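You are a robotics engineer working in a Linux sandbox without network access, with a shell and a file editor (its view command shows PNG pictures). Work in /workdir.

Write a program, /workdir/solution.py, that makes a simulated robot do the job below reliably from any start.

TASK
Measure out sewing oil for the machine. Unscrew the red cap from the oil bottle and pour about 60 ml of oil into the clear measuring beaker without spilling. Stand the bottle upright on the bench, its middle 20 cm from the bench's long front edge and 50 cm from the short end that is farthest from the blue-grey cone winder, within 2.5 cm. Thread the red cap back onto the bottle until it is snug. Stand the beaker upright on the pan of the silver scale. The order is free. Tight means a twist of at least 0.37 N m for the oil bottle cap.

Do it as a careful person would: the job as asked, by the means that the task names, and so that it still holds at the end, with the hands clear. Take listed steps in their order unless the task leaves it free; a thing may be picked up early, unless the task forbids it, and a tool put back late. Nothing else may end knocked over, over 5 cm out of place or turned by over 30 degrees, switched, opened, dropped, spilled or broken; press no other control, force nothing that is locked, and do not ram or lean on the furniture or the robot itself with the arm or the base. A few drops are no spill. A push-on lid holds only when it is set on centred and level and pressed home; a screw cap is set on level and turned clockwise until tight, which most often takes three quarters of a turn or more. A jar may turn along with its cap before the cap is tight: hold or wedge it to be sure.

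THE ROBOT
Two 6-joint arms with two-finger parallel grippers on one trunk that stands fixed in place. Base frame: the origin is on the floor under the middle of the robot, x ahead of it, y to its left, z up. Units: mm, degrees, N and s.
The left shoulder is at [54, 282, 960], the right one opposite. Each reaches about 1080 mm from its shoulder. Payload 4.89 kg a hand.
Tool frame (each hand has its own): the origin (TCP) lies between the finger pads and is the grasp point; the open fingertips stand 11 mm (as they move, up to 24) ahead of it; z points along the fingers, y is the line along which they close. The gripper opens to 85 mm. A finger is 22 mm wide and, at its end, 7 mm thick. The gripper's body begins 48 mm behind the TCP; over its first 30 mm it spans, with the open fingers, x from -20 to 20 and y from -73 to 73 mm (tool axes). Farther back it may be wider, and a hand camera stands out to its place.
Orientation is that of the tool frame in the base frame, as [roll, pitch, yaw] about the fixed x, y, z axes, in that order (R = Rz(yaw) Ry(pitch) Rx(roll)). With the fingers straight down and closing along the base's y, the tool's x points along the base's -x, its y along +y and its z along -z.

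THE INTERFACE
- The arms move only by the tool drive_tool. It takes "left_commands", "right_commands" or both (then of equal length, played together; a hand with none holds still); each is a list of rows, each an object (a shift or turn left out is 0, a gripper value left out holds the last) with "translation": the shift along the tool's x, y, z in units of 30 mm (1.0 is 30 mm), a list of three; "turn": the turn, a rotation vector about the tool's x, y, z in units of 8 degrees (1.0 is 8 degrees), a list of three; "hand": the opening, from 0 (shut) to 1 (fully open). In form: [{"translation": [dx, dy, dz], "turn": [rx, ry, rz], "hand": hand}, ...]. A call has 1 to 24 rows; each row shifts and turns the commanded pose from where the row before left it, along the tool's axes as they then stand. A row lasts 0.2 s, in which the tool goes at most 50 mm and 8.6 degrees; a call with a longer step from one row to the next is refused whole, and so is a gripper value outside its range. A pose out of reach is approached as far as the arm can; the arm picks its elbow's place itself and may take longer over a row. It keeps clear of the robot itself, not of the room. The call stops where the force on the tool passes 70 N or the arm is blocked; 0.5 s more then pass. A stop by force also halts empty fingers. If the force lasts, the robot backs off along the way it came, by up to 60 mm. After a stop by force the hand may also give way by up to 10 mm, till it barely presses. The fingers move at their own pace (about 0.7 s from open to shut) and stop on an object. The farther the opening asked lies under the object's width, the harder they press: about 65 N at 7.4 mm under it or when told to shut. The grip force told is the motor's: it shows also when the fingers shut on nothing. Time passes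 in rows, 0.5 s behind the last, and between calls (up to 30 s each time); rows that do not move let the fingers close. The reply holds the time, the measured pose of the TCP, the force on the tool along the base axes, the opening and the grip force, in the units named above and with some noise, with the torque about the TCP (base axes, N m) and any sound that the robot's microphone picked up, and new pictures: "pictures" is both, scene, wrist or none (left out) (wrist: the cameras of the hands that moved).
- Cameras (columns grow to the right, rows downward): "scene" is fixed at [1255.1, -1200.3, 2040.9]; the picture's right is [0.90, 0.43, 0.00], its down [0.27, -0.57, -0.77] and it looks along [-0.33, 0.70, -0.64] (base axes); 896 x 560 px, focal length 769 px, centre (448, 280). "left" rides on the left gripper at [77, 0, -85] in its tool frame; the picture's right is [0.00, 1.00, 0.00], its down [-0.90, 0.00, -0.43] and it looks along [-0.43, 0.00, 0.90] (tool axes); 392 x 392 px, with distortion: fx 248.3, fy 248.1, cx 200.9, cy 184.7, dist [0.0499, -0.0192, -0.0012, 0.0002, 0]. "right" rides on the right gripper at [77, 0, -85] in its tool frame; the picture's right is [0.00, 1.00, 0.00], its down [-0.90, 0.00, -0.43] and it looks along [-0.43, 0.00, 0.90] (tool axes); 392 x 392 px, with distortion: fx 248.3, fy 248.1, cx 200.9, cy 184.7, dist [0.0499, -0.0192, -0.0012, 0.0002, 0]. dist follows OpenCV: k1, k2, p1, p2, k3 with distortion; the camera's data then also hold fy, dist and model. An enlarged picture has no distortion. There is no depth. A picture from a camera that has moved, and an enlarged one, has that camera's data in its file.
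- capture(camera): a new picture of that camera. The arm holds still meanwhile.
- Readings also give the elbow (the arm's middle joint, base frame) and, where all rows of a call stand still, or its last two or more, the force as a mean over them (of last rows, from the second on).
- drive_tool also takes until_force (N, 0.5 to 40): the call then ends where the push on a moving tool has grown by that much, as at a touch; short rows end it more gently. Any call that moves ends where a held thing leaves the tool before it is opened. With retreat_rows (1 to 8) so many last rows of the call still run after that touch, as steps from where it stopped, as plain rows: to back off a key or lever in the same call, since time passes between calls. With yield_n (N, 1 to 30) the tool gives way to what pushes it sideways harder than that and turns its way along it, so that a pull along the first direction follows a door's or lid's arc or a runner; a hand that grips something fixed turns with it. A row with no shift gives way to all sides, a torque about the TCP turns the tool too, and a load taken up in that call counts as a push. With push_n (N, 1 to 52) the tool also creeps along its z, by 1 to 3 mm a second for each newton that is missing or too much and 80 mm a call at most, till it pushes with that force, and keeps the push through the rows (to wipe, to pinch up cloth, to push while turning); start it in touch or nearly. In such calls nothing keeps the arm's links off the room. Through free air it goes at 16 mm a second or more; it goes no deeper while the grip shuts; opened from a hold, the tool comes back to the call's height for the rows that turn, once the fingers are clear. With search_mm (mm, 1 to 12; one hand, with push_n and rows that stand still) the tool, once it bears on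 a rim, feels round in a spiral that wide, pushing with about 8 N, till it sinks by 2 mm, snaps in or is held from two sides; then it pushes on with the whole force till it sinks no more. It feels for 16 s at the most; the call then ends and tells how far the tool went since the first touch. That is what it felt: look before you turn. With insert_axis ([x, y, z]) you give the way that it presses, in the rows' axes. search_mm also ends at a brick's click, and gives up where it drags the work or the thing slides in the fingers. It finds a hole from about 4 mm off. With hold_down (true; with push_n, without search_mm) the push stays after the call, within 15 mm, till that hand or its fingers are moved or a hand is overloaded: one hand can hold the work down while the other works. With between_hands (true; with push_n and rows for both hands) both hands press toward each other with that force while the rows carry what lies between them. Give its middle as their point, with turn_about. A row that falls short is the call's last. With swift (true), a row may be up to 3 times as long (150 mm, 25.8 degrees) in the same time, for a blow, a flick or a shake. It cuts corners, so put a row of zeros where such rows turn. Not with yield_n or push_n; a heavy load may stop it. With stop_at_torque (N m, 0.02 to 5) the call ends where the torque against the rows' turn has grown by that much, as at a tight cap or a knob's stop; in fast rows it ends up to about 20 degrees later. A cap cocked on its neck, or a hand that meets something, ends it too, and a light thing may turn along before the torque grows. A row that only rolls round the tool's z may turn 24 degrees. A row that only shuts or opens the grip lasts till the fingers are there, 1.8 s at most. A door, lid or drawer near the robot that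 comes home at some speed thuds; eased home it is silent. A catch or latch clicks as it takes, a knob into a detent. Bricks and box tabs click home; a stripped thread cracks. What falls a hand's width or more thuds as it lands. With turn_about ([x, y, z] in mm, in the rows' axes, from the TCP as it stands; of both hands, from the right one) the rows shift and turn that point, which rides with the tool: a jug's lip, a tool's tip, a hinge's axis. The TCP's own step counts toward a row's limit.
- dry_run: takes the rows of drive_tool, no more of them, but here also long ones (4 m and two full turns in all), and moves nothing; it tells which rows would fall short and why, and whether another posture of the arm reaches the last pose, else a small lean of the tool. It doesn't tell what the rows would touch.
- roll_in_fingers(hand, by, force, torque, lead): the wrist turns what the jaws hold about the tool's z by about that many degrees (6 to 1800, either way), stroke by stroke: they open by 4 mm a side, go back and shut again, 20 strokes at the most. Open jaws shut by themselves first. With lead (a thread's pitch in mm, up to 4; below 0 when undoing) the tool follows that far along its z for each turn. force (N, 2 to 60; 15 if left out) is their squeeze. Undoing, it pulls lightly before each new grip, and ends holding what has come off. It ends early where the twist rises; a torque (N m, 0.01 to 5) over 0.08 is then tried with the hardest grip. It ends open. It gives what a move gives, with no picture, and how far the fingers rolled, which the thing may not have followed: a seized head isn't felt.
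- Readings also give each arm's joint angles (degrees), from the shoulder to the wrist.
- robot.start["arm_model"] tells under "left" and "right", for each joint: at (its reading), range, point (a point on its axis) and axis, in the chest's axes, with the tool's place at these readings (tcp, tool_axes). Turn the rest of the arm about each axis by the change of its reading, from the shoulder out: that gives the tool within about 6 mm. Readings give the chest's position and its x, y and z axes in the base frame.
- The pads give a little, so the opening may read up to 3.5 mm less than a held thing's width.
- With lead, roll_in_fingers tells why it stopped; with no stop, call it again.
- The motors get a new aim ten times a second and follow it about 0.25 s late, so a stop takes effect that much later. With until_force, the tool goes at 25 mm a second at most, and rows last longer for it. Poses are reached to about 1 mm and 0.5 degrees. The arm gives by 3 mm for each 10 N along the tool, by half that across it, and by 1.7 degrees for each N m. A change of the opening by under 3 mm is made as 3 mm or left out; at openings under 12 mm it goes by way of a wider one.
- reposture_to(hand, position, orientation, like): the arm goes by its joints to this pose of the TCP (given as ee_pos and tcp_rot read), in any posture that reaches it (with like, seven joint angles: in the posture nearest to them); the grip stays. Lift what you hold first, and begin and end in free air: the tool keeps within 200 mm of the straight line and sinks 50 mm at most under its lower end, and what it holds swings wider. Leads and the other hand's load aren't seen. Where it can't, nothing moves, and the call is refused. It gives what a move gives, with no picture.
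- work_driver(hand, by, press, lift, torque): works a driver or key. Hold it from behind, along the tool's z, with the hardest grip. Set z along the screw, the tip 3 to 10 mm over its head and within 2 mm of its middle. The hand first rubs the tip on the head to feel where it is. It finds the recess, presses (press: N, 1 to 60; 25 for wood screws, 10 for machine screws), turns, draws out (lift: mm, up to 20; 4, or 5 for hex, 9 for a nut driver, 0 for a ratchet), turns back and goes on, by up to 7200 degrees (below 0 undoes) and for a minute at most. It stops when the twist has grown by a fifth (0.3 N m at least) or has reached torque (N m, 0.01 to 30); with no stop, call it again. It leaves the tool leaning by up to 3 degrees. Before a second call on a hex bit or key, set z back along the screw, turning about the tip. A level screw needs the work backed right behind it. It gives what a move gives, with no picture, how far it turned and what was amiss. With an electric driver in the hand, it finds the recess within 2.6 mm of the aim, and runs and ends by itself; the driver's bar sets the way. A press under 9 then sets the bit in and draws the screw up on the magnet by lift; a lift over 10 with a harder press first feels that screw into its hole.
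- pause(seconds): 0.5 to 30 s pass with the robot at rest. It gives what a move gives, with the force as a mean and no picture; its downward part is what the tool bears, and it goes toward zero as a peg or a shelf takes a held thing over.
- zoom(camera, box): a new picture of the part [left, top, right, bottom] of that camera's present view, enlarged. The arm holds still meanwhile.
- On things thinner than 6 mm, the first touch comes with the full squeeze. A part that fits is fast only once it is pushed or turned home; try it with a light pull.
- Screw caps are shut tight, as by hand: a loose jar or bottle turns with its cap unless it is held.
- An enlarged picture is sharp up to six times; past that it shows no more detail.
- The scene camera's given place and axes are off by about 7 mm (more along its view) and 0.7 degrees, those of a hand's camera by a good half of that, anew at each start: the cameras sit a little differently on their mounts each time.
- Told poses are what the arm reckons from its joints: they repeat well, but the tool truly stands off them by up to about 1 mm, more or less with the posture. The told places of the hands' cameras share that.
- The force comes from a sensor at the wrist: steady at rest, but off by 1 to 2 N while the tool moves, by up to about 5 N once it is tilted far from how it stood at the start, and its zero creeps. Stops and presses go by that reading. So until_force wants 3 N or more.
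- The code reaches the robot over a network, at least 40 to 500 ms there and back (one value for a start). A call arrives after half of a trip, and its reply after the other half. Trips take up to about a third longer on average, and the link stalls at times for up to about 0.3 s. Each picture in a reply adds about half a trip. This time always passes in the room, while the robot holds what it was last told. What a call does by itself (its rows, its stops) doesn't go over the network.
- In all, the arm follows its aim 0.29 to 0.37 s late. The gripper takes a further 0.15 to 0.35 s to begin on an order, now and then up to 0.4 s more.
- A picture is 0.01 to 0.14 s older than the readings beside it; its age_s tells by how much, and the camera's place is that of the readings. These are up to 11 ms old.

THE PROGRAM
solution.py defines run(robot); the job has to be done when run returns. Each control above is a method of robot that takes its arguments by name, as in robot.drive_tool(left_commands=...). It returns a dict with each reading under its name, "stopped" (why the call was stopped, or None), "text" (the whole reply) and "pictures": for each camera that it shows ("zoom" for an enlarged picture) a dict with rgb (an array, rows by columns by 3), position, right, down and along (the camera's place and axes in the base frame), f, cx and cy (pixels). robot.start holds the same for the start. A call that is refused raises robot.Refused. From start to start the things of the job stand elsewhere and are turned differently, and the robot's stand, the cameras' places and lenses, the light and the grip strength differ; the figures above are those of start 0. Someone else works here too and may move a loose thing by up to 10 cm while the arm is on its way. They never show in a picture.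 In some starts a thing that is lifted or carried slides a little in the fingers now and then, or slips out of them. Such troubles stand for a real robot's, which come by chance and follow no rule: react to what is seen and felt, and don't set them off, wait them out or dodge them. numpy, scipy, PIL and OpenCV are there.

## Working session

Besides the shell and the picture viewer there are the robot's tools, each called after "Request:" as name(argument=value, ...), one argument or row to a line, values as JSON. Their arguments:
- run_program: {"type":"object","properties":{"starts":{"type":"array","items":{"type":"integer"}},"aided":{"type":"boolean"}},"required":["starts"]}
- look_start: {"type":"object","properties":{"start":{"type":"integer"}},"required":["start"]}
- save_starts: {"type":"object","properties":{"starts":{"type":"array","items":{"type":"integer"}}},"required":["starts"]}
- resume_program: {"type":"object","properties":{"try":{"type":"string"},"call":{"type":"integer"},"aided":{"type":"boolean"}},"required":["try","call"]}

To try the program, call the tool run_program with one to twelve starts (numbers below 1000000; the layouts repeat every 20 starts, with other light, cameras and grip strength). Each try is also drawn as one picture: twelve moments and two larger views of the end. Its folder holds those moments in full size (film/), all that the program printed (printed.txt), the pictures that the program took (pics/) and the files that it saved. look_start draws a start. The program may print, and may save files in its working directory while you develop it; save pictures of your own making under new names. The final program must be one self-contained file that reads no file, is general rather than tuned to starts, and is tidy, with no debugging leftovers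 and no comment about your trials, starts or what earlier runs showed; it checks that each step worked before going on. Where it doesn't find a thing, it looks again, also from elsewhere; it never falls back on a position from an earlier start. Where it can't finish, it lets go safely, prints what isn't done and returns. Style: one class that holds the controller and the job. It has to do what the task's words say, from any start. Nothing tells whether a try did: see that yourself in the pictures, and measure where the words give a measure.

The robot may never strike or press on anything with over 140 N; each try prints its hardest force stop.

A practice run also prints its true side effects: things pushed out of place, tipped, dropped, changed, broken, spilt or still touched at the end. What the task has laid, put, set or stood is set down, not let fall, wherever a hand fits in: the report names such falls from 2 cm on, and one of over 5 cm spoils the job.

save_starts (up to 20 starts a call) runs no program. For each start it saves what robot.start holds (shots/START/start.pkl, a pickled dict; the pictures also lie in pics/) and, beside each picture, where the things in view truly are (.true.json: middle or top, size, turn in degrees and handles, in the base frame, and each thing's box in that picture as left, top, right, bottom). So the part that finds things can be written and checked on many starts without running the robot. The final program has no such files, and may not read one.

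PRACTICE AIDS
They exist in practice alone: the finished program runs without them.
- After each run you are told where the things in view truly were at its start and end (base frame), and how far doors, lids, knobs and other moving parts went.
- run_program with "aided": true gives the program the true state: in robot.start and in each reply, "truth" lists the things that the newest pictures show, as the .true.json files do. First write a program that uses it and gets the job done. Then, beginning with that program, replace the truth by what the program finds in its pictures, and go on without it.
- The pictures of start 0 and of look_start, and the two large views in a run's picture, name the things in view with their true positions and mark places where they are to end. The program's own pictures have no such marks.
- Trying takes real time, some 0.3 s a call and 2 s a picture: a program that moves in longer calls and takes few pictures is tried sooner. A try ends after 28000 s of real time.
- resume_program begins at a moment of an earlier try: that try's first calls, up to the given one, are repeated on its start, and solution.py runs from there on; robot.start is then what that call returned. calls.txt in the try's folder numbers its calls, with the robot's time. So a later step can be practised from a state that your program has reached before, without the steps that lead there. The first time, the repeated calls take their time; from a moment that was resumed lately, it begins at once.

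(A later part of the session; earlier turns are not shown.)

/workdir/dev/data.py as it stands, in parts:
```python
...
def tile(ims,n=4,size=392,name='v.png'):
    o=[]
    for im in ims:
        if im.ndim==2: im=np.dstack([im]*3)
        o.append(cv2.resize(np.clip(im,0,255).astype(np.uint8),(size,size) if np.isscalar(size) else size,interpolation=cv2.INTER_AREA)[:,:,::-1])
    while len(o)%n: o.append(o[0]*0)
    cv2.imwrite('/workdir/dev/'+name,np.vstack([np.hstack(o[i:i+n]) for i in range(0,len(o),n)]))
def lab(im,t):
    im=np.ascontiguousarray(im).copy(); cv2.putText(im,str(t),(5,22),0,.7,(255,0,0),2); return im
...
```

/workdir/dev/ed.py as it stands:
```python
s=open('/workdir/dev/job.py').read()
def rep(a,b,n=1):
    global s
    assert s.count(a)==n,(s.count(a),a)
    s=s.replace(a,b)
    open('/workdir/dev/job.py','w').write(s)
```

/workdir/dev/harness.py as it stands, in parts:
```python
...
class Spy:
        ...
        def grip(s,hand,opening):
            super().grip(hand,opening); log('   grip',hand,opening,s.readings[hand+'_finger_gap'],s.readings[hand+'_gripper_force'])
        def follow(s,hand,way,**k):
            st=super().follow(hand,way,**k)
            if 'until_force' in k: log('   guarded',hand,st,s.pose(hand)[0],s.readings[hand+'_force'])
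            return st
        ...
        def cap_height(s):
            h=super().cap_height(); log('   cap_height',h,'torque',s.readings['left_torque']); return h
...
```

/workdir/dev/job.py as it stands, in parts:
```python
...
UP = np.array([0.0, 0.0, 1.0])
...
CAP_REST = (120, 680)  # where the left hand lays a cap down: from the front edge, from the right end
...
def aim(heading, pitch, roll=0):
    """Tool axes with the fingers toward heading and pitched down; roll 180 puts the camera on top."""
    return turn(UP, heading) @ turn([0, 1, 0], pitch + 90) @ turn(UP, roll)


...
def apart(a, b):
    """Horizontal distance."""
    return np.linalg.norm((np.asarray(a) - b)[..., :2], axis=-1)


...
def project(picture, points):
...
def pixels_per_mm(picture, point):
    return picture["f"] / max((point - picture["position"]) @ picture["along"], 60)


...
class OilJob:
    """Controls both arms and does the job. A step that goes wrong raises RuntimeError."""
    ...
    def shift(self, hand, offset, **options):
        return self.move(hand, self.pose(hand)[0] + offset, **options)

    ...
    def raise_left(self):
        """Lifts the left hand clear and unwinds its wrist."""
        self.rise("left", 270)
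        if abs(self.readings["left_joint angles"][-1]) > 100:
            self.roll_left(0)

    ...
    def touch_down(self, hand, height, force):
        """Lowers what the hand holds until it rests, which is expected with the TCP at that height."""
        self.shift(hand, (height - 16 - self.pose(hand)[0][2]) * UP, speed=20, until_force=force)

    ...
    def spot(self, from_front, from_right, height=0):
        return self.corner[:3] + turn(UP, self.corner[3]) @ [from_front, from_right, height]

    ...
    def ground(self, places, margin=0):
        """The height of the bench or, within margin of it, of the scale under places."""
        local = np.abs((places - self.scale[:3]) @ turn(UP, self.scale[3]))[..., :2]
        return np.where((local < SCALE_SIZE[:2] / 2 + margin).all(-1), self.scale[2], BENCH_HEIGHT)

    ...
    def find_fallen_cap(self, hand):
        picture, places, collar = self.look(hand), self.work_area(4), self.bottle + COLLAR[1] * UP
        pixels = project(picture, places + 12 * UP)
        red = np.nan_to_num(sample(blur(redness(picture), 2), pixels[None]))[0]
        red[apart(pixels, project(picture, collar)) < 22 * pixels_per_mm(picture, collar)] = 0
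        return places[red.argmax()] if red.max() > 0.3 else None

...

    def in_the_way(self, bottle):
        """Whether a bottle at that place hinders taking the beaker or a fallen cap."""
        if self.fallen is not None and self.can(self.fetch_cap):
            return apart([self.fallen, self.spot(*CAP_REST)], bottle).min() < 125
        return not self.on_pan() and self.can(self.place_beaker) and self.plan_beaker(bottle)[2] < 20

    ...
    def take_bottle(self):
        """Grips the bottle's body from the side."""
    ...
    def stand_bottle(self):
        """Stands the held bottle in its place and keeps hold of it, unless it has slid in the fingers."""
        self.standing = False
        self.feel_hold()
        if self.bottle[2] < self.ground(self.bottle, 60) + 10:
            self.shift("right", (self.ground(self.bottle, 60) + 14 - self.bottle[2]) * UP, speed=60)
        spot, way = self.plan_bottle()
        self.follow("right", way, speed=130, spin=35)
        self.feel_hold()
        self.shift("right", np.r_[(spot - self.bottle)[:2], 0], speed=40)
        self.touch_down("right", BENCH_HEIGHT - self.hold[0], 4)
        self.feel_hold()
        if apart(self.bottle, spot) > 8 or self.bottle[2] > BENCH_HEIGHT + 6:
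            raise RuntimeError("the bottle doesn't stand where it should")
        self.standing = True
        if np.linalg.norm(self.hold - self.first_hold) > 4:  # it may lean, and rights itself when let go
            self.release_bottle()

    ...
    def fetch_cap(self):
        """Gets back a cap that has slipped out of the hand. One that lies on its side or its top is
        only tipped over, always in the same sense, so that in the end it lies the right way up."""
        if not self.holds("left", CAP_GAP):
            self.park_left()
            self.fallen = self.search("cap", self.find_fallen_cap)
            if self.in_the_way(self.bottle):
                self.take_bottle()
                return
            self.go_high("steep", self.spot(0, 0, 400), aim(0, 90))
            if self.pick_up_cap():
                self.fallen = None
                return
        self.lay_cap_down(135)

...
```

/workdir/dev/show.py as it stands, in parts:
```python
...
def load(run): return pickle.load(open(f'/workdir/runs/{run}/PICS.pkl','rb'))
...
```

View /workdir/dev/v.png

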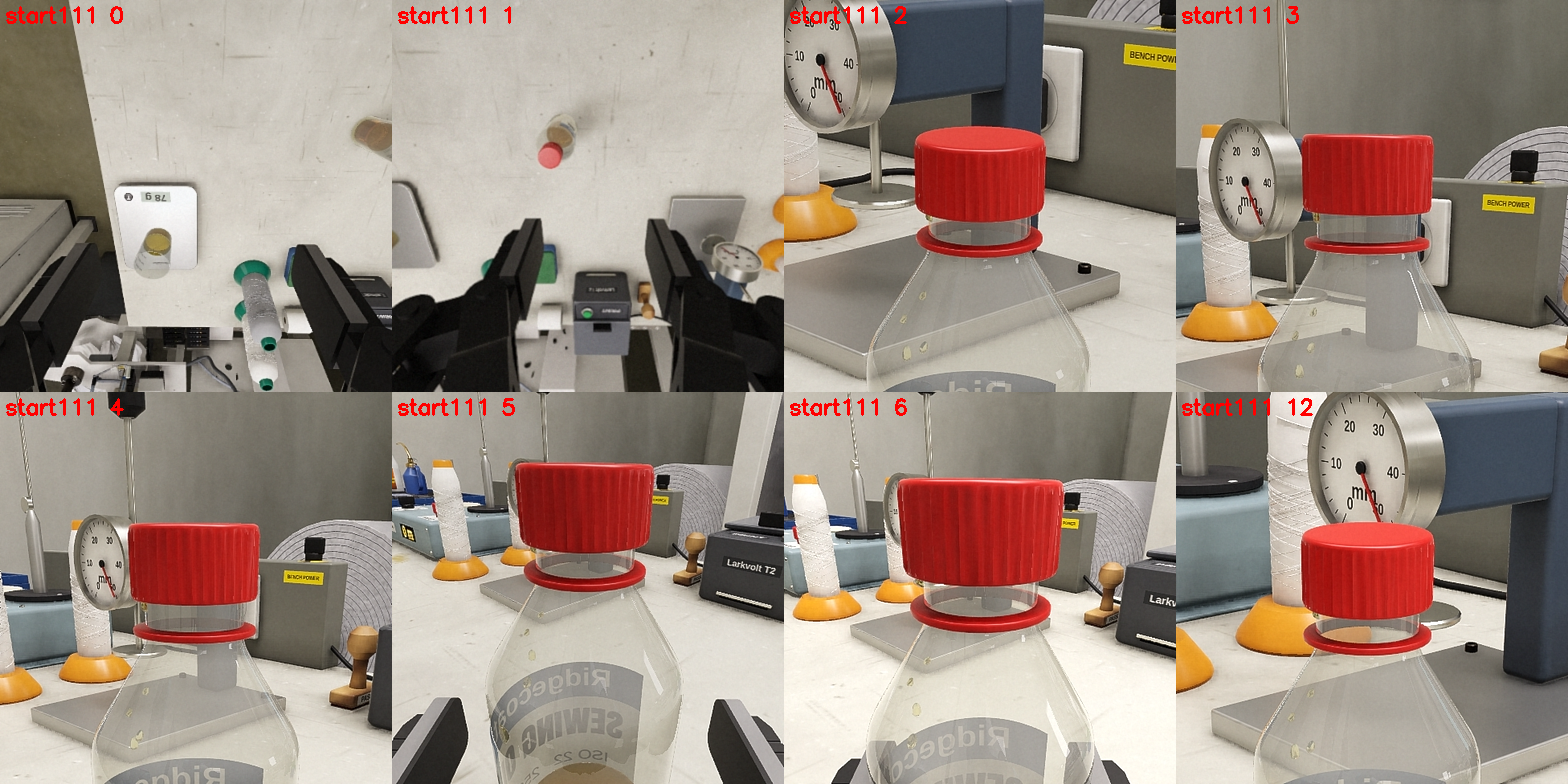

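```bash
cd /workdir/dev; cat > e10.py <<'EOF'
from ed import rep
rep('''self.cap_height() is not None:
            self.cap = "loose"
''','''self.cap_height() is not None:
            self.cap, self.fallen = "loose", None
''')
EOF
python3 e10.py; cd ..; cat > solution.py <<'EOF'
import sys; sys.path.insert(0,'/workdir/dev')
import harness, job as J
class Staged(J.OilJob):
    staged=False
    def lay_cap_down(s,pitch=90):
        if s.staged: return super().lay_cap_down(pitch)
        s.staged=True
        s.follow("left", [(s.spot(160,552, h), J.aim(118, pitch)) for h in (270, 50)])
        s.touch_down("left", 827, 3); s.grip("left", 50); s.shift("left",[-10,25,30]); s.raise_left()
def run(robot):
    harness.run(robot,cls=Staged,resume=('030_start4',138))
EOF
```

```text
(no output)
```

Request:
resume_program(
  try="030_start4",
  call=140,
  aided=true,
)

```text
start 4: the program ran to its end; ended at 852 s after 397 calls; force stops 0; side effects: none; picture: runs/033_start4/film.png
truly, at the start (base frame, mm): sewing oil bottle middle [778.0, 126.0, 879.0], turned 28.0 degrees; measuring beaker middle [551.0, -236.0, 843.0], turned 137.0 degrees; work bench top top [720.0, 450.0, 800.0], turned -90.0 degrees; bench scale pan top [928.0, -190.0, 818.0], turned -90.0 degrees; oil bottle cap middle [778.0, 126.0, 953.0], turned 28.0 degrees
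truly, at the end (base frame, mm): sewing oil bottle middle [692.0, 201.0, 879.0], turned -91.0 degrees; measuring beaker middle [924.0, -189.0, 861.0], turned 131.0 degrees; work bench top top [720.0, 450.0, 800.0], turned -90.0 degrees; bench scale pan top [928.0, -190.0, 818.0], turned -90.0 degrees; oil bottle cap middle [692.0, 201.0, 954.0], turned -99.0 degrees; thickness gauge needle middle [876.0, 497.0, 935.0], turned to 298.8 degrees (shut -5.0, open 305.0); gauge plunger middle [910.0, 500.0, 983.0], slid to 49.8 (shut 0.0, open 50.0)
truly, parts that move: gauge plunger slides from 0 (shut) to 50 (open) mm: 49.8 at the start, 49.8 to 49.8 on the way, 49.8 at the end; bench scale tare button slides from 0 (shut) to 2 (open) mm: -0 at the start, -0 to -0 on the way, -0 at the end; print button slides from 0 (shut) to 5 (open) mm: -0 at the start, -0 to -0 on the way, -0 at the end; thickness gauge needle turns from -5 (shut) to 305 (open) degrees: 298.8 at the start, 298.8 to 298.8 on the way, 298.8 at the end; printer lid turns from 0 (shut) to 105 (open) degrees: -0 at the start, -0 to -0 on the way, -0 at the end
Poured 52 g of oil. All is done.
```

```bash
cd /workdir; grep -v -e read_display -e fit_red -e '  grip' -e ' hold' -e ' roll' runs/033_start4/log.txt | cut -c1-220 | head -90
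```

```text
[138 186.0] STEP fetch_cap
[145 201.4]     fit_fallen_cap p1 [835.7 -54.8 807.5] None 0.72None (0.6s)
[145 201.4]     is_hollow p1 True (0.0s)
[147 207.8]    guarded left False [822.9 -54.5 825.6] [0.1, -1.9, -3.0]
[151 220.1]    guarded left True [651.3 253.4 827.1] [1.4, -1.8, 0.4]
[155 227.6] STEP fetch_cap
[171 252.5] STEP stand_bottle
[177 260.8]    guarded right True [769.2 277.6 885.9] [3.2, 1.2, 0.7]
[178 260.8] STEP release_bottle
[182 264.9]    cap_height None torque [0.01, -0.01, -0.01]
[183 268.0] STEP fetch_cap
[198 291.6] STEP stand_bottle
[204 300.6]    guarded right True [609.5 119.4 889.2] [3.2, 1.1, 0.8]
[205 300.6] STEP release_bottle
[209 304.9]    cap_height None torque [0.01, -0.02, -0.02]
[210 308.1] STEP fetch_cap
[225 332.1] STEP stand_bottle
[231 339.6]    guarded right True [609.2 118.8 886.1] [3.3, 1.0, 0.6]
[232 339.6] STEP release_bottle
[236 343.9]    cap_height None torque [-0.02, -0.08, -0.01]
[237 347.0] STEP fetch_cap
[252 372.2] STEP stand_bottle
[258 381.3]    guarded right True [769.3 277.8 885.2] [3.7, 1.1, 0.6]
[259 381.3] STEP release_bottle
[263 385.6]    cap_height None torque [0.02, 0.02, 0.0]
[264 388.8] STEP fetch_cap
[279 414.1] STEP stand_bottle
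[285 423.9]    guarded right True [608.9 118.9 886.9] [2.7, 0.9, 0.5]
[286 423.9] STEP release_bottle
[290 428.3]    cap_height None torque [0.1, -0.04, 0.01]
[291 431.5] STEP fetch_cap
[306 456.8] STEP stand_bottle
[312 465.9]    guarded right True [769.8 278.7 886.4] [3.3, 0.7, 1.0]
[313 465.9] STEP release_bottle
[317 470.0]    cap_height None torque [0.02, -0.02, 0.0]
[318 473.2] STEP fetch_cap
[333 497.6] STEP stand_bottle
[339 506.7]    guarded right True [608.9 118.2 886. ] [2.8, 1.2, 1.7]
[340 506.7] STEP release_bottle
[344 511.0]    cap_height None torque [0.06, 0.12, 0.01]
[345 514.2] STEP fetch_cap
[360 538.3] STEP stand_bottle
[366 547.5]    guarded right True [769.  277.  886.2] [3.1, 1.4, 1.1]
[367 547.5] STEP release_bottle
[371 551.8]    cap_height None torque [0.04, 0.04, 0.01]
[372 555.1] STEP fetch_cap
[387 580.3] STEP stand_bottle
[393 589.5]    guarded right True [608.3 119.  887.3] [2.9, 1.5, 0.3]
[394 589.5] STEP release_bottle
[398 594.2]    cap_height None torque [0.01, 0.03, 0.01]
[399 597.5] STEP fetch_cap
[414 621.8] STEP stand_bottle
[420 630.7]    guarded right True [772.7 281.6 891.3] [2.6, 1.6, 1.3]
[425 635.3]    cap_height None torque [0.04, 0.03, 0.01]
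[426 638.5] STEP fetch_cap
[432 650.9]     fit_fallen_cap p113 [656.4 238.2 814.7] -60 0.77 err[le cap] [ 0.4  0.2 -0.3]{'name': 'oil bottle cap', 'centre': [656.0, 238.0, 815.0], 'size': [30.0, 30.0, 16.0], 'yaw': 28.0, 'tilt': 90, 'foot_top_z': 
[434 657.9]    guarded left False [656.7 238.3 833.6] [0.7, -0.4, 0.1]
[439 671.4]    guarded left True [613.1 381.5 828. ] [1.6, -1.3, 2.9]
[441 675.6] STEP fetch_cap
[449 688.7]     fit_fallen_cap p116 [611.1 384.3 807.5] None 0.70 err[le cap] [ 1.1  0.3 -0.5]{'name': 'oil bottle cap', 'centre': [610.0, 384.0, 808.0], 'size': [30.0, 30.0, 16.0], 'yaw': -152.0, 'tilt': 180, 'foot_top_
[449 688.7]     is_hollow p116 True (0.0s)
[451 695.2]    guarded left False [599.2 384.4 825. ] [0.5, -2.5, -3.3]
[455 706.9]    guarded left True [613.2 383.  826.8] [2.0, -1.7, 1.9]
[457 711.3] STEP fetch_cap
[465 726.0]     fit_fallen_cap p119 [617.7 368.  814.7] 90 0.73 err[le cap] [ 0.7  0.  -0.3]{'name': 'oil bottle cap', 'centre': [617.0, 368.0, 815.0], 'size': [30.0, 30.0, 16.0], 'yaw': 0.0, 'tilt': 90, 'foot_top_z': [7
[467 734.3]    guarded left False [617.6 367.9 833.3] [0.7, -0.1, 0.4]
[471 744.1]    guarded left True [612.5 381.8 828.6] [1.9, -1.0, 2.0]
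[473 748.3] STEP fetch_cap
[481 763.0]     fit_fallen_cap p122 [617.4 387.9 807.5] None 0.72 err[le cap] [ 0.4 -0.1 -0.5]{'name': 'oil bottle cap', 'centre': [617.0, 388.0, 808.0], 'size': [30.0, 30.0, 16.0], 'yaw': 19.0, 'tilt': 0, 'foot_top_z': 
[481 763.0]     is_hollow p122 False (0.0s)
[483 769.3]    guarded left False [617.6 387.5 825.6] [0.5, 0.2, 1.1]
[485 774.4] STEP take_bottle
[497 791.4] STEP stand_bottle
[503 799.2]    guarded right True [687.8 196.8 885.6] [2.3, 1.4, -0.1]
[504 799.2] STEP recap
[513 815.5]    guarded left True [691.4 201.3 974.4] [0.8, -0.5, 0.1]
[528 838.7]    cap_height 5.199999999999989 torque [0.03, 0.07, 0.01]
[528 838.7] STEP release_bottle
[532 845.7] STEP inspect
[535 852.1] STEP clear_hands
[535 852.1] PRINT Poured 52 g of oil. All is done.
[535 852.1] END goal [692.  201.6 800. ] failures {}
```

```bash
cd /workdir/dev; cat > o11.py <<'EOF'
import pickle,numpy as np,cv2
import job as J
from data import tile,lab
run='033_start4'
S=pickle.load(open(f'/workdir/runs/{run}/STATES.pkl','rb')); P=pickle.load(open(f'/workdir/runs/{run}/PICS.pkl','rb'))
ims=[]
for k,st in S.items():
    for i,p in enumerate(P):
        if k<p['call']<=k+7 and 'dist' in p and p['position'][2]>1150:
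            j=J.OilJob.__new__(J.OilJob); j.__dict__.update(st); j.look=lambda h:p
            f=j.find_fallen_cap(p['cam']); print(k,i,p['cam'],j.bottle.round(),f)
            im=p['rgb'].copy()
            if f is not None: cv2.circle(im,tuple(int(x) for x in J.project(p,f+[0,0,12])),12,(0,255,0),1)
            c=j.bottle+[0,0,139]; cv2.circle(im,tuple(int(x) for x in J.project(p,c)),int(22*J.pixels_per_mm(p,c)),(0,0,255),1)
            ims.append(lab(im,str(i)))
tile(ims[2:10],4,392)
EOF
python3 o11.py
```

```text
138 0 right [688. 199. 800.] [828.5 -53.7 800. ]
155 2 right [688. 199. 800.] [653.1 234.7 800. ]
183 13 right [773. 281. 800.] [657.1 238.7 800. ]
210 24 right [613. 123. 800.] [657.1 238.7 800. ]
237 35 right [612. 122. 800.] [653.1 234.7 800. ]
264 46 right [773. 282. 800.] [657.1 238.7 800. ]
291 57 right [612. 123. 800.] [653.1 234.7 800. ]
318 68 right [773. 283. 800.] [657.1 238.7 800. ]
345 79 right [613. 123. 800.] [653.1 234.7 800. ]
372 90 right [774. 282. 800.] [657.1 238.7 800. ]
399 101 right [612. 123. 800.] [653.1 234.7 800. ]
426 112 right [773. 282. 800.] [653.1 234.7 800. ]
441 114 right [773. 282. 800.] None
441 115 left [773. 282. 800.] [605.4 386.8 800. ]
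457 117 right [773. 282. 800.] None
457 118 left [773. 282. 800.] [617.3 370.8 800. ]
473 120 right [773. 282. 800.] None
473 121 left [773. 282. 800.] [617.4 386.8 800. ]
```

View /workdir/dev/v.png

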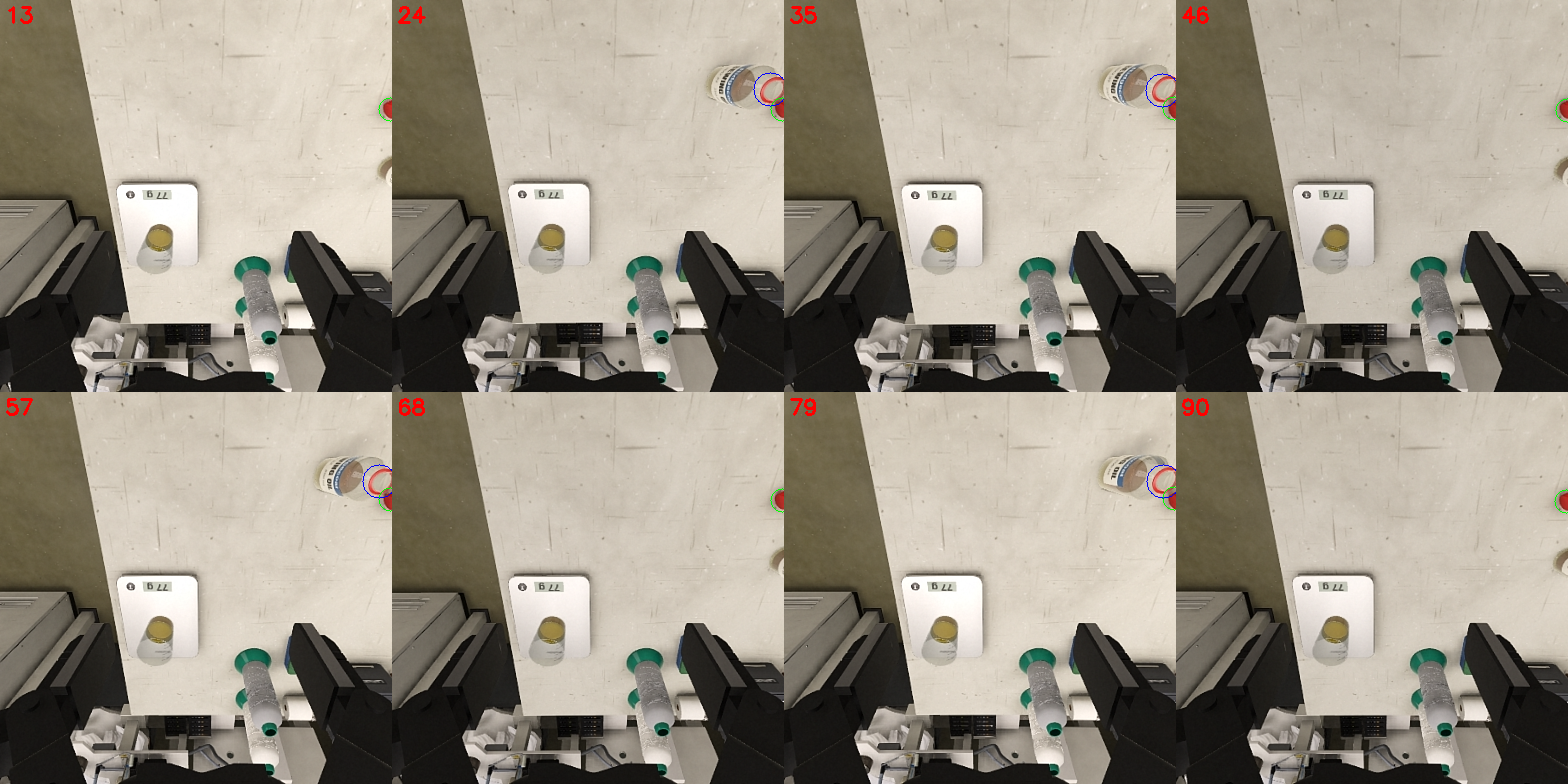

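```bash
cd /workdir/dev; cat > e11.py <<'EOF'
from ed import rep
rep('''    def in_the_way(self, bottle):''','''    def cap_room(self, bottle):
        """How far a bottle at that place is from the fallen cap and from where that may be laid."""
        return apart([self.fallen, self.spot(*CAP_REST)], bottle).min()

    def in_the_way(self, bottle):''')
rep('''            return apart([self.fallen, self.spot(*CAP_REST)], bottle).min() < 125
''','''            return self.cap_room(bottle) < 150
''')
rep('''            if self.in_the_way(self.bottle):
                self.take_bottle()''','''            if self.cap_room(self.bottle) < 120:
                self.take_bottle()''')
rep('''        if self.bottle[2] < self.ground(self.bottle, 60) + 10:
            self.shift("right", (self.ground(self.bottle, 60) + 14 - self.bottle[2]) * UP, speed=60)
''','''        lift = self.ground(self.bottle, 60) + (14 if self.fallen is None else 40) - self.bottle[2]
        if lift > 4:
            self.shift("right", lift * UP, speed=60)
''')
EOF
python3 e11.py; awk 'length>120' job.py; cd ..;  cat > solution.py <<'EOF'
import sys; sys.path.insert(0,'/workdir/dev')
import harness
def run(robot):
    harness.run(robot,resume=('033_start4',155))
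EOF
sed -n 155,160p runs/033_start4/calls.txt;  head -3 runs/033_start4/calls.txt
```

```text
155 222.9 s drive_tool
156 225.4 s drive_tool
157 227.6 s drive_tool
158 229.8 s drive_tool
159 231.9 s drive_tool
160 234.7 s drive_tool
1 1.2 s drive_tool
2 1.5 s capture
3 3.5 s drive_tool
```

Request:
resume_program(
  try="033_start4",
  call=157,
  aided=true,
)

```text
start 4: the program ran to its end; ended at 522 s after 150 calls; force stops 0; side effects: none; picture: runs/034_start4/film.png
truly, at the start (base frame, mm): sewing oil bottle middle [778.0, 126.0, 879.0], turned 28.0 degrees; measuring beaker middle [551.0, -236.0, 843.0], turned 137.0 degrees; work bench top top [720.0, 450.0, 800.0], turned -90.0 degrees; bench scale pan top [928.0, -190.0, 818.0], turned -90.0 degrees; oil bottle cap middle [778.0, 126.0, 953.0], turned 28.0 degrees
truly, at the end (base frame, mm): sewing oil bottle middle [692.0, 201.0, 879.0], turned 31.0 degrees; measuring beaker middle [924.0, -189.0, 861.0], turned 131.0 degrees; work bench top top [720.0, 450.0, 800.0], turned -90.0 degrees; bench scale pan top [928.0, -190.0, 818.0], turned -90.0 degrees; oil bottle cap middle [692.0, 201.0, 954.0], turned -119.0 degrees; thickness gauge needle middle [876.0, 497.0, 935.0], turned to 298.8 degrees (shut -5.0, open 305.0); gauge plunger middle [910.0, 500.0, 983.0], slid to 49.8 (shut 0.0, open 50.0)
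truly, parts that move: gauge plunger slides from 0 (shut) to 50 (open) mm: 49.8 at the start, 49.8 to 49.8 on the way, 49.8 at the end; bench scale tare button slides from 0 (shut) to 2 (open) mm: -0 at the start, -0 to -0 on the way, -0 at the end; print button slides from 0 (shut) to 5 (open) mm: -0 at the start, -0 to -0 on the way, -0 at the end; thickness gauge needle turns from -5 (shut) to 305 (open) degrees: 298.8 at the start, 298.8 to 298.8 on the way, 298.8 at the end; printer lid turns from 0 (shut) to 105 (open) degrees: -0 at the start, -0 to -0 on the way, -0 at the end
fetch_cap: the left arm was stopped: stopped in row 11 (left hand): the held thing left the tool; the commanded pose is now the measured one
Poured 52 g of oil. All is done.
```

```bash
cd /workdir; grep -v -e read_display -e fit_red -e ' hold' -e ' roll' runs/034_start4/log.txt | cut -c1-220 | head -90
```

```text
[155 227.6] STEP fetch_cap
[171 254.3]    grip right 0 51.7 57.6
[172 254.3] STEP stand_bottle
[178 264.5]    guarded right True [770.5 119.5 886.2] [3.0, 0.6, 0.6]
[179 264.5] STEP release_bottle
[180 266.5]    grip right 85 84.8 0.0
[183 268.6]    cap_height None torque [0.02, 0.01, -0.01]
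[184 271.8] STEP fetch_cap
[190 285.6]     fit_fallen_cap p12 [658.3 236.8 814.7] -60 0.77 err[le cap] [ 1.3 -0.2 -0.3]{'name': 'oil bottle cap', 'centre': [657.0, 237.0, 815.0], 'size': [30.0, 30.0, 16.0], 'yaw': 28.0, 'tilt': 90, 'foot_top_z': [
[192 291.8]    guarded left False [658.7 237.1 832.8] [0.4, -0.1, -0.2]
[193 293.5]    grip left 0 29.5 63.5
[196 304.0]    guarded left True [613.4 382.  828.3] [1.5, -1.6, 2.5]
[197 305.5]    grip left 50 50.4 0.0
[198 308.2] STEP fetch_cap
[206 323.7]     fit_fallen_cap p15 [614.4 370.5 807.5] None 0.71 err[le cap] [ 1.4 -0.5 -0.5]{'name': 'oil bottle cap', 'centre': [613.0, 371.0, 808.0], 'size': [30.0, 30.0, 16.0], 'yaw': -156.0, 'tilt': 180, 'foot_top_z
[206 323.7]     is_hollow p15 True (0.0s)
[208 330.1]    guarded left False [601.8 369.9 824.8] [-0.3, -1.9, -3.2]
[209 332.0]    grip left 0 28.8 63.0
[211 337.6] STOPPED drive_tool stopped in row 11 (left hand): the held thing left the tool; the commanded pose is now the measured one
[211 337.6] TEXT heard: thud
[211 337.6] PRINT fetch_cap: the left arm was stopped: stopped in row 11 (left hand): the held thing left the tool; the commanded pose is now the measured one
[211 337.6] STEP clear_hands
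[212 339.3]    grip left 50 50.8 0.1
[212 339.3] STEP fetch_cap
[220 354.0]     fit_fallen_cap p18 [672.4 444.2 807.5] None 0.71 err[le cap] [ 1.4  0.2 -0.5]{'name': 'oil bottle cap', 'centre': [671.0, 444.0, 808.0], 'size': [30.0, 30.0, 16.0], 'yaw': -92.0, 'tilt': 179, 'foot_top_z'
[220 354.0]     is_hollow p18 True (0.0s)
[222 360.3]    guarded left False [659.7 444.3 825.4] [-0.3, -2.0, -3.2]
[223 362.2]    grip left 0 29.5 63.5
[226 372.4]    guarded left True [613.2 382.5 826.8] [2.1, -0.9, 1.9]
[227 373.9]    grip left 50 50.0 0.0
[228 376.6] STEP fetch_cap
[236 393.0]     fit_fallen_cap p21 [614.4 365.7 814.7] 90 0.73 err[le cap] [ 0.4  0.7 -0.3]{'name': 'oil bottle cap', 'centre': [614.0, 365.0, 815.0], 'size': [30.0, 30.0, 16.0], 'yaw': 0.0, 'tilt': 90, 'foot_top_z': [80
[238 401.4]    guarded left False [613.7 365.8 832.6] [-0.1, -0.5, -0.4]
[239 403.3]    grip left 0 29.5 64.1
[242 411.2]    guarded left True [612.4 382.7 828.6] [2.1, -1.5, 3.4]
[243 412.7]    grip left 50 50.0 0.1
[244 415.4] STEP fetch_cap
[252 431.0]     fit_fallen_cap p24 [612.  373.  807.5] None 0.71 err[le cap] [ 1.   0.  -0.5]{'name': 'oil bottle cap', 'centre': [611.0, 373.0, 808.0], 'size': [30.0, 30.0, 16.0], 'yaw': 0.0, 'tilt': 0, 'foot_top_z': [8
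[252 431.0]     is_hollow p24 False (0.0s)
[254 438.2]    guarded left False [611.8 373.7 825.8] [-0.1, -0.4, 0.3]
[255 439.9]    grip left 0 29.2 64.1
[256 442.6] STEP take_bottle
[267 459.6]    grip right 0 51.7 60.0
[268 459.6] STEP stand_bottle
[274 467.4]    guarded right True [688.1 197.6 886.2] [2.8, 1.0, 0.6]
[275 467.4] STEP recap
[282 479.4]    guarded left True [691.6 203.1 982.2] [0.3, -0.1, 0.4]
[283 485.3] STOPPED drive_tool stopped in row 3 (left hand): it sank and bears again, or is held from two sides; the commanded pose is now the measured one
[284 486.8]    grip left 42 41.9 0.1
[287 490.7]    grip left 0 29.5 63.8
[295 504.1]    grip left 50 50.0 0.1
[298 508.0]    cap_height 5.300000000000011 torque [0.09, 0.07, 0.0]
[298 508.0] STEP release_bottle
[299 510.1]    grip right 85 84.8 0.0
[302 515.0] STEP inspect
[305 521.4] STEP clear_hands
[305 521.4] PRINT Poured 52 g of oil. All is done.
[305 521.4] END goal [692.  201.6 800. ] failures {'fetch_cap': 1}
```

```bash
cd /workdir; grep read_display runs/030_start2/log.txt | cut -c1-70; grep -h "Poured" runs/0[123]*/printed.txt | awk '{print $2}' | sort -n | uniq -c
```

```text
[142 267.0]     read_display p44 25 tilt 0.1 (0.0s)
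[151 285.6]     read_display p47 25 tilt 69.9 (0.0s)
[153 287.6]     read_display p48 25 tilt 72.2 (0.0s)
[155 289.3]     read_display p49 25 tilt 73.9 (0.0s)
[157 291.1]     read_display p50 25 tilt 76.2 (0.0s)
[159 292.9]     read_display p51 25 tilt 77.7 (0.0s)
[161 294.7]     read_display p52 25 tilt 80.1 (0.0s)
[163 296.6]     read_display p53 25 tilt 81.8 (0.0s)
[165 298.3]     read_display p54 25 tilt 84.3 (0.0s)
[167 300.1]     read_display p55 26 tilt 85.8 (0.0s)
[169 301.9]     read_display p56 31 tilt 86.8 (0.0s)
[171 303.9]     read_display p57 39 tilt 88.3 (0.0s)
[173 305.6]     read_display p58 47 tilt 88.8 (0.0s)
[175 307.3]     read_display p59 55 tilt 90.2 (0.0s)
[177 309.1]     read_display p60 63 tilt 90.1 (0.0s)
[179 311.0]     read_display p61 66 tilt 89.6 (0.0s)
[181 312.7]     read_display p62 69 tilt 90.9 (0.0s)
[183 314.5]     read_display p63 73 tilt 90.5 (0.0s)
[185 316.4]     read_display p64 75 tilt 90.0 (0.0s)
[187 318.1]     read_display p65 74 tilt 90.7 (0.0s)
[189 319.9]     read_display p66 76 tilt 91.0 (0.0s)
[191 321.7]     read_display p67 77 tilt 91.3 (0.0s)
[193 323.4]     read_display p68 80 tilt 91.3 (0.0s)
[196 327.7]     read_display p69 81 tilt 70.1 (0.0s)
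[235 397.1]     read_display p77 81 tilt 0.4 (0.0s)
      7 0
     13 51
     26 52
     24 53
     10 54
      5 55
      1 56
      1 58
```

```bash
cd /workdir/dev; cat > e12.py <<'EOF'
from ed import rep
rep("if missing < 0.3 + 0.4 * flow:","if missing < 1 + 0.4 * flow:")
EOF
python3 e12.py; python3 - <<'EOF'
import ast,re,collections
src=open('/workdir/dev/job.py').read(); t=ast.parse(src)
uses=collections.Counter()
for n in ast.walk(t):
    if isinstance(n,ast.Name) and isinstance(n.ctx,ast.Load): uses[n.id]+=1
    if isinstance(n,ast.Attribute) and isinstance(n.ctx,ast.Load): uses[n.attr]+=1
for n in ast.walk(t):
    if isinstance(n,ast.FunctionDef):
        if not uses[n.name] and not n.name.startswith('__'): print('unused def',n.name)
        loads={m.id for m in ast.walk(n) if isinstance(m,ast.Name) and isinstance(m.ctx,ast.Load)}
        for m in ast.walk(n):
            if isinstance(m,ast.Name) and isinstance(m.ctx,ast.Store) and m.id not in loads and m.id!='_': print('unused local',n.name,m.id)
        for a in n.args.args:
            if a.arg not in loads and a.arg!='self': print('unused arg',n.name,a.arg)
for n in t.body:
    if isinstance(n,ast.Assign):
        for m in ast.walk(n.targets[0]):
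            if isinstance(m,ast.Name) and not uses[m.id]: print('unused const',m.id)
defs={n.name for n in ast.walk(t) if isinstance(n,ast.FunctionDef)}
stores={n.attr for n in ast.walk(t) if isinstance(n,ast.Attribute) and isinstance(n.ctx,ast.Store)}
for n in ast.walk(t):
    if isinstance(n,ast.Attribute) and isinstance(n.value,ast.Name) and n.value.id=='self' and n.attr not in defs|stores|{'TRIES'}: print('undefined',n.attr)
print(len(src.split('\n')),max(map(len,src.split('\n'))))
EOF
sed -n '/def lay_cap_down/,$p' job.py
```

```text
1252 120
    def lay_cap_down(self, pitch=90):
        """Lays the held cap on the bench; a pitch other than 90 tips it over."""
        self.follow("left", [(self.spot(*CAP_REST, height), aim(90, pitch)) for height in (270, 50)])
        self.touch_down("left", BENCH_HEIGHT + 27, 3)
        self.grip("left", CAP_CLEAR)
        self.raise_left()

    def pick_up_cap(self):
        """Grips the fallen cap across its sides and lifts it. Tells whether it is the right way up."""
        self.follow("left", [(self.fallen + height * UP, aim(-30, 75)) for height in (220, 130)], opening=CAP_CLEAR)
        picture = self.look("left", self.fallen + 10 * UP, 45)
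        middle, axis, score = fit_fallen_cap(picture, self.fallen)
        if score < 0.25:
            raise RuntimeError("the cap isn't where it was")
        inverted = axis is None and is_hollow(picture, middle)
        tcp, axes = self.plan_cap(middle, range(-90, 91, 15) if axis is None else [axis], 45 if inverted else 90)
        self.follow("left", [(tcp + height * UP, axes) for height in (130, 40)], speed=120)
        self.move("left", tcp, until_force=4)
        self.grip("left", 0)
        self.check_hold("left", CAP_GAP, "cap")
        self.rise("left", 270)
        self.check_hold("left", CAP_GAP, "cap")
        return axis is None and not inverted

    def fetch_cap(self):
        """Gets back a cap that has slipped out of the hand. One that lies on its side or its top is
        only tipped over, always in the same sense, so that in the end it lies the right way up."""
        if not self.holds("left", CAP_GAP):
            self.park_left()
            self.fallen = self.search("cap", self.find_fallen_cap)
            if self.cap_room(self.bottle) < 120:
                self.take_bottle()
                return
            self.go_high("steep", self.spot(0, 0, 400), aim(0, 90))
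            if self.pick_up_cap():
                self.fallen = None
                return
        self.lay_cap_down(135)

    def clear_hands(self):
        """After a mishap: sets down what the right hand grips, and draws both hands back. A cap is kept."""
        if self.readings["left_finger_gap"] < CAP_CLEAR - 5 and not (self.cap == "off" and self.holds("left", CAP_GAP)):
            self.grip("left", CAP_CLEAR)
        self.rise("left", 270)
        if self.readings["right_finger_gap"] < OPEN - 5:
            place, at_bottle = self.resting(self.pose("right")[0]), self.posture == "level"
            if self.holds("right", (10, OPEN) if at_bottle else BEAKER_GAP):
                self.touch_down("right", place[2] + (BOTTLE_GRIP if at_bottle else BEAKER_GRIP), 3)
            if at_bottle:
                self.bottle = place
                self.release_bottle()
            else:
                self.back_off()
        self.rise("right", 280)

    # ------------------------------------------------------------ the job

    def can(self, step):
        return self.failures[step.__name__] < self.TRIES

    def lacks_oil(self):
        return self.oil < OIL_GRAMS - 2.5

    def on_pan(self):
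        return self.beaker is not None and apart(self.beaker, self.on_scale(PAN)) < 30

    def at_goal(self):
        return self.standing and self.bottle is not None and apart(self.bottle, self.goal) < 14

    def has_cap(self):
        """Whether the left hand holds the cap the right way up."""
        return self.cap == "off" and self.fallen is None and self.holds("left", CAP_GAP)

    def first(self, *steps):
        """Of pairs (due, step), the first step that is due and hasn't failed too often, or None."""
        return next((step for due, step in steps if due and self.can(step)), None)

    def next_step(self):
        if self.goal is None:
            return self.first((True, self.survey))
        to_pour = self.on_pan() and self.lacks_oil() and self.can(self.pour)
        work = self.first((self.cap == "loose", self.tighten),
                          (self.cap == "crossed" or self.cap == "snug" and to_pour, self.unscrew),
                          (self.cap == "off" and to_pour, self.pour),
                          (self.has_cap(), self.recap))
        if self.holds("right", BOTTLE_GAP):
            return (work or self.release_bottle) if self.standing else self.stand_bottle
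        known = self.bottle is not None and self.beaker is not None
        return self.first((not known, self.find_things),
                          (known and not self.on_pan(), self.place_beaker),
                          (known and self.cap == "off" and not self.has_cap(), self.fetch_cap),
                          (known and (work or not self.at_goal()) and self.can(self.stand_bottle), self.take_bottle),
                          (self.on_pan() and self.oil and not self.inspected, self.inspect))

    def attempt(self, step):
        try:
            step()
            return True
        except (RuntimeError, self.robot.Refused) as trouble:
            print(f"{step.__name__}: {trouble}")
            self.failures[step.__name__] += 1
            return False

    def run(self):
        for _ in range(40):
            step = self.next_step()
            if step is None:
                break
            if not self.attempt(step):
                self.attempt(self.clear_hands)
        self.attempt(self.clear_hands)
        if self.holds("left", CAP_GAP):
            self.attempt(self.lay_cap_down)
        self.report()

    def report(self):
        tasks = {"stand the beaker on the scale": self.on_pan(),
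                 "pour 60 ml of oil": abs(self.oil - OIL_GRAMS) < 5,
                 "stand the bottle in its place": self.goal is not None and self.at_goal(),
                 "screw the cap on snug": self.cap == "snug"}
        undone = [task for task, done in tasks.items() if not done]
        print(f"Poured {self.oil} g of oil.", "Not done: " + "; ".join(undone) + "." if undone else "All is done.")


def run(robot):
    OilJob(robot).run()
```

```bash
cd /workdir; ls dev/inject.txt 2>/dev/null; cp dev/job.py dev/job_v3.py; cp dev/job.py solution.py; python3 -c "import solution"
```

```text
(no output)
```

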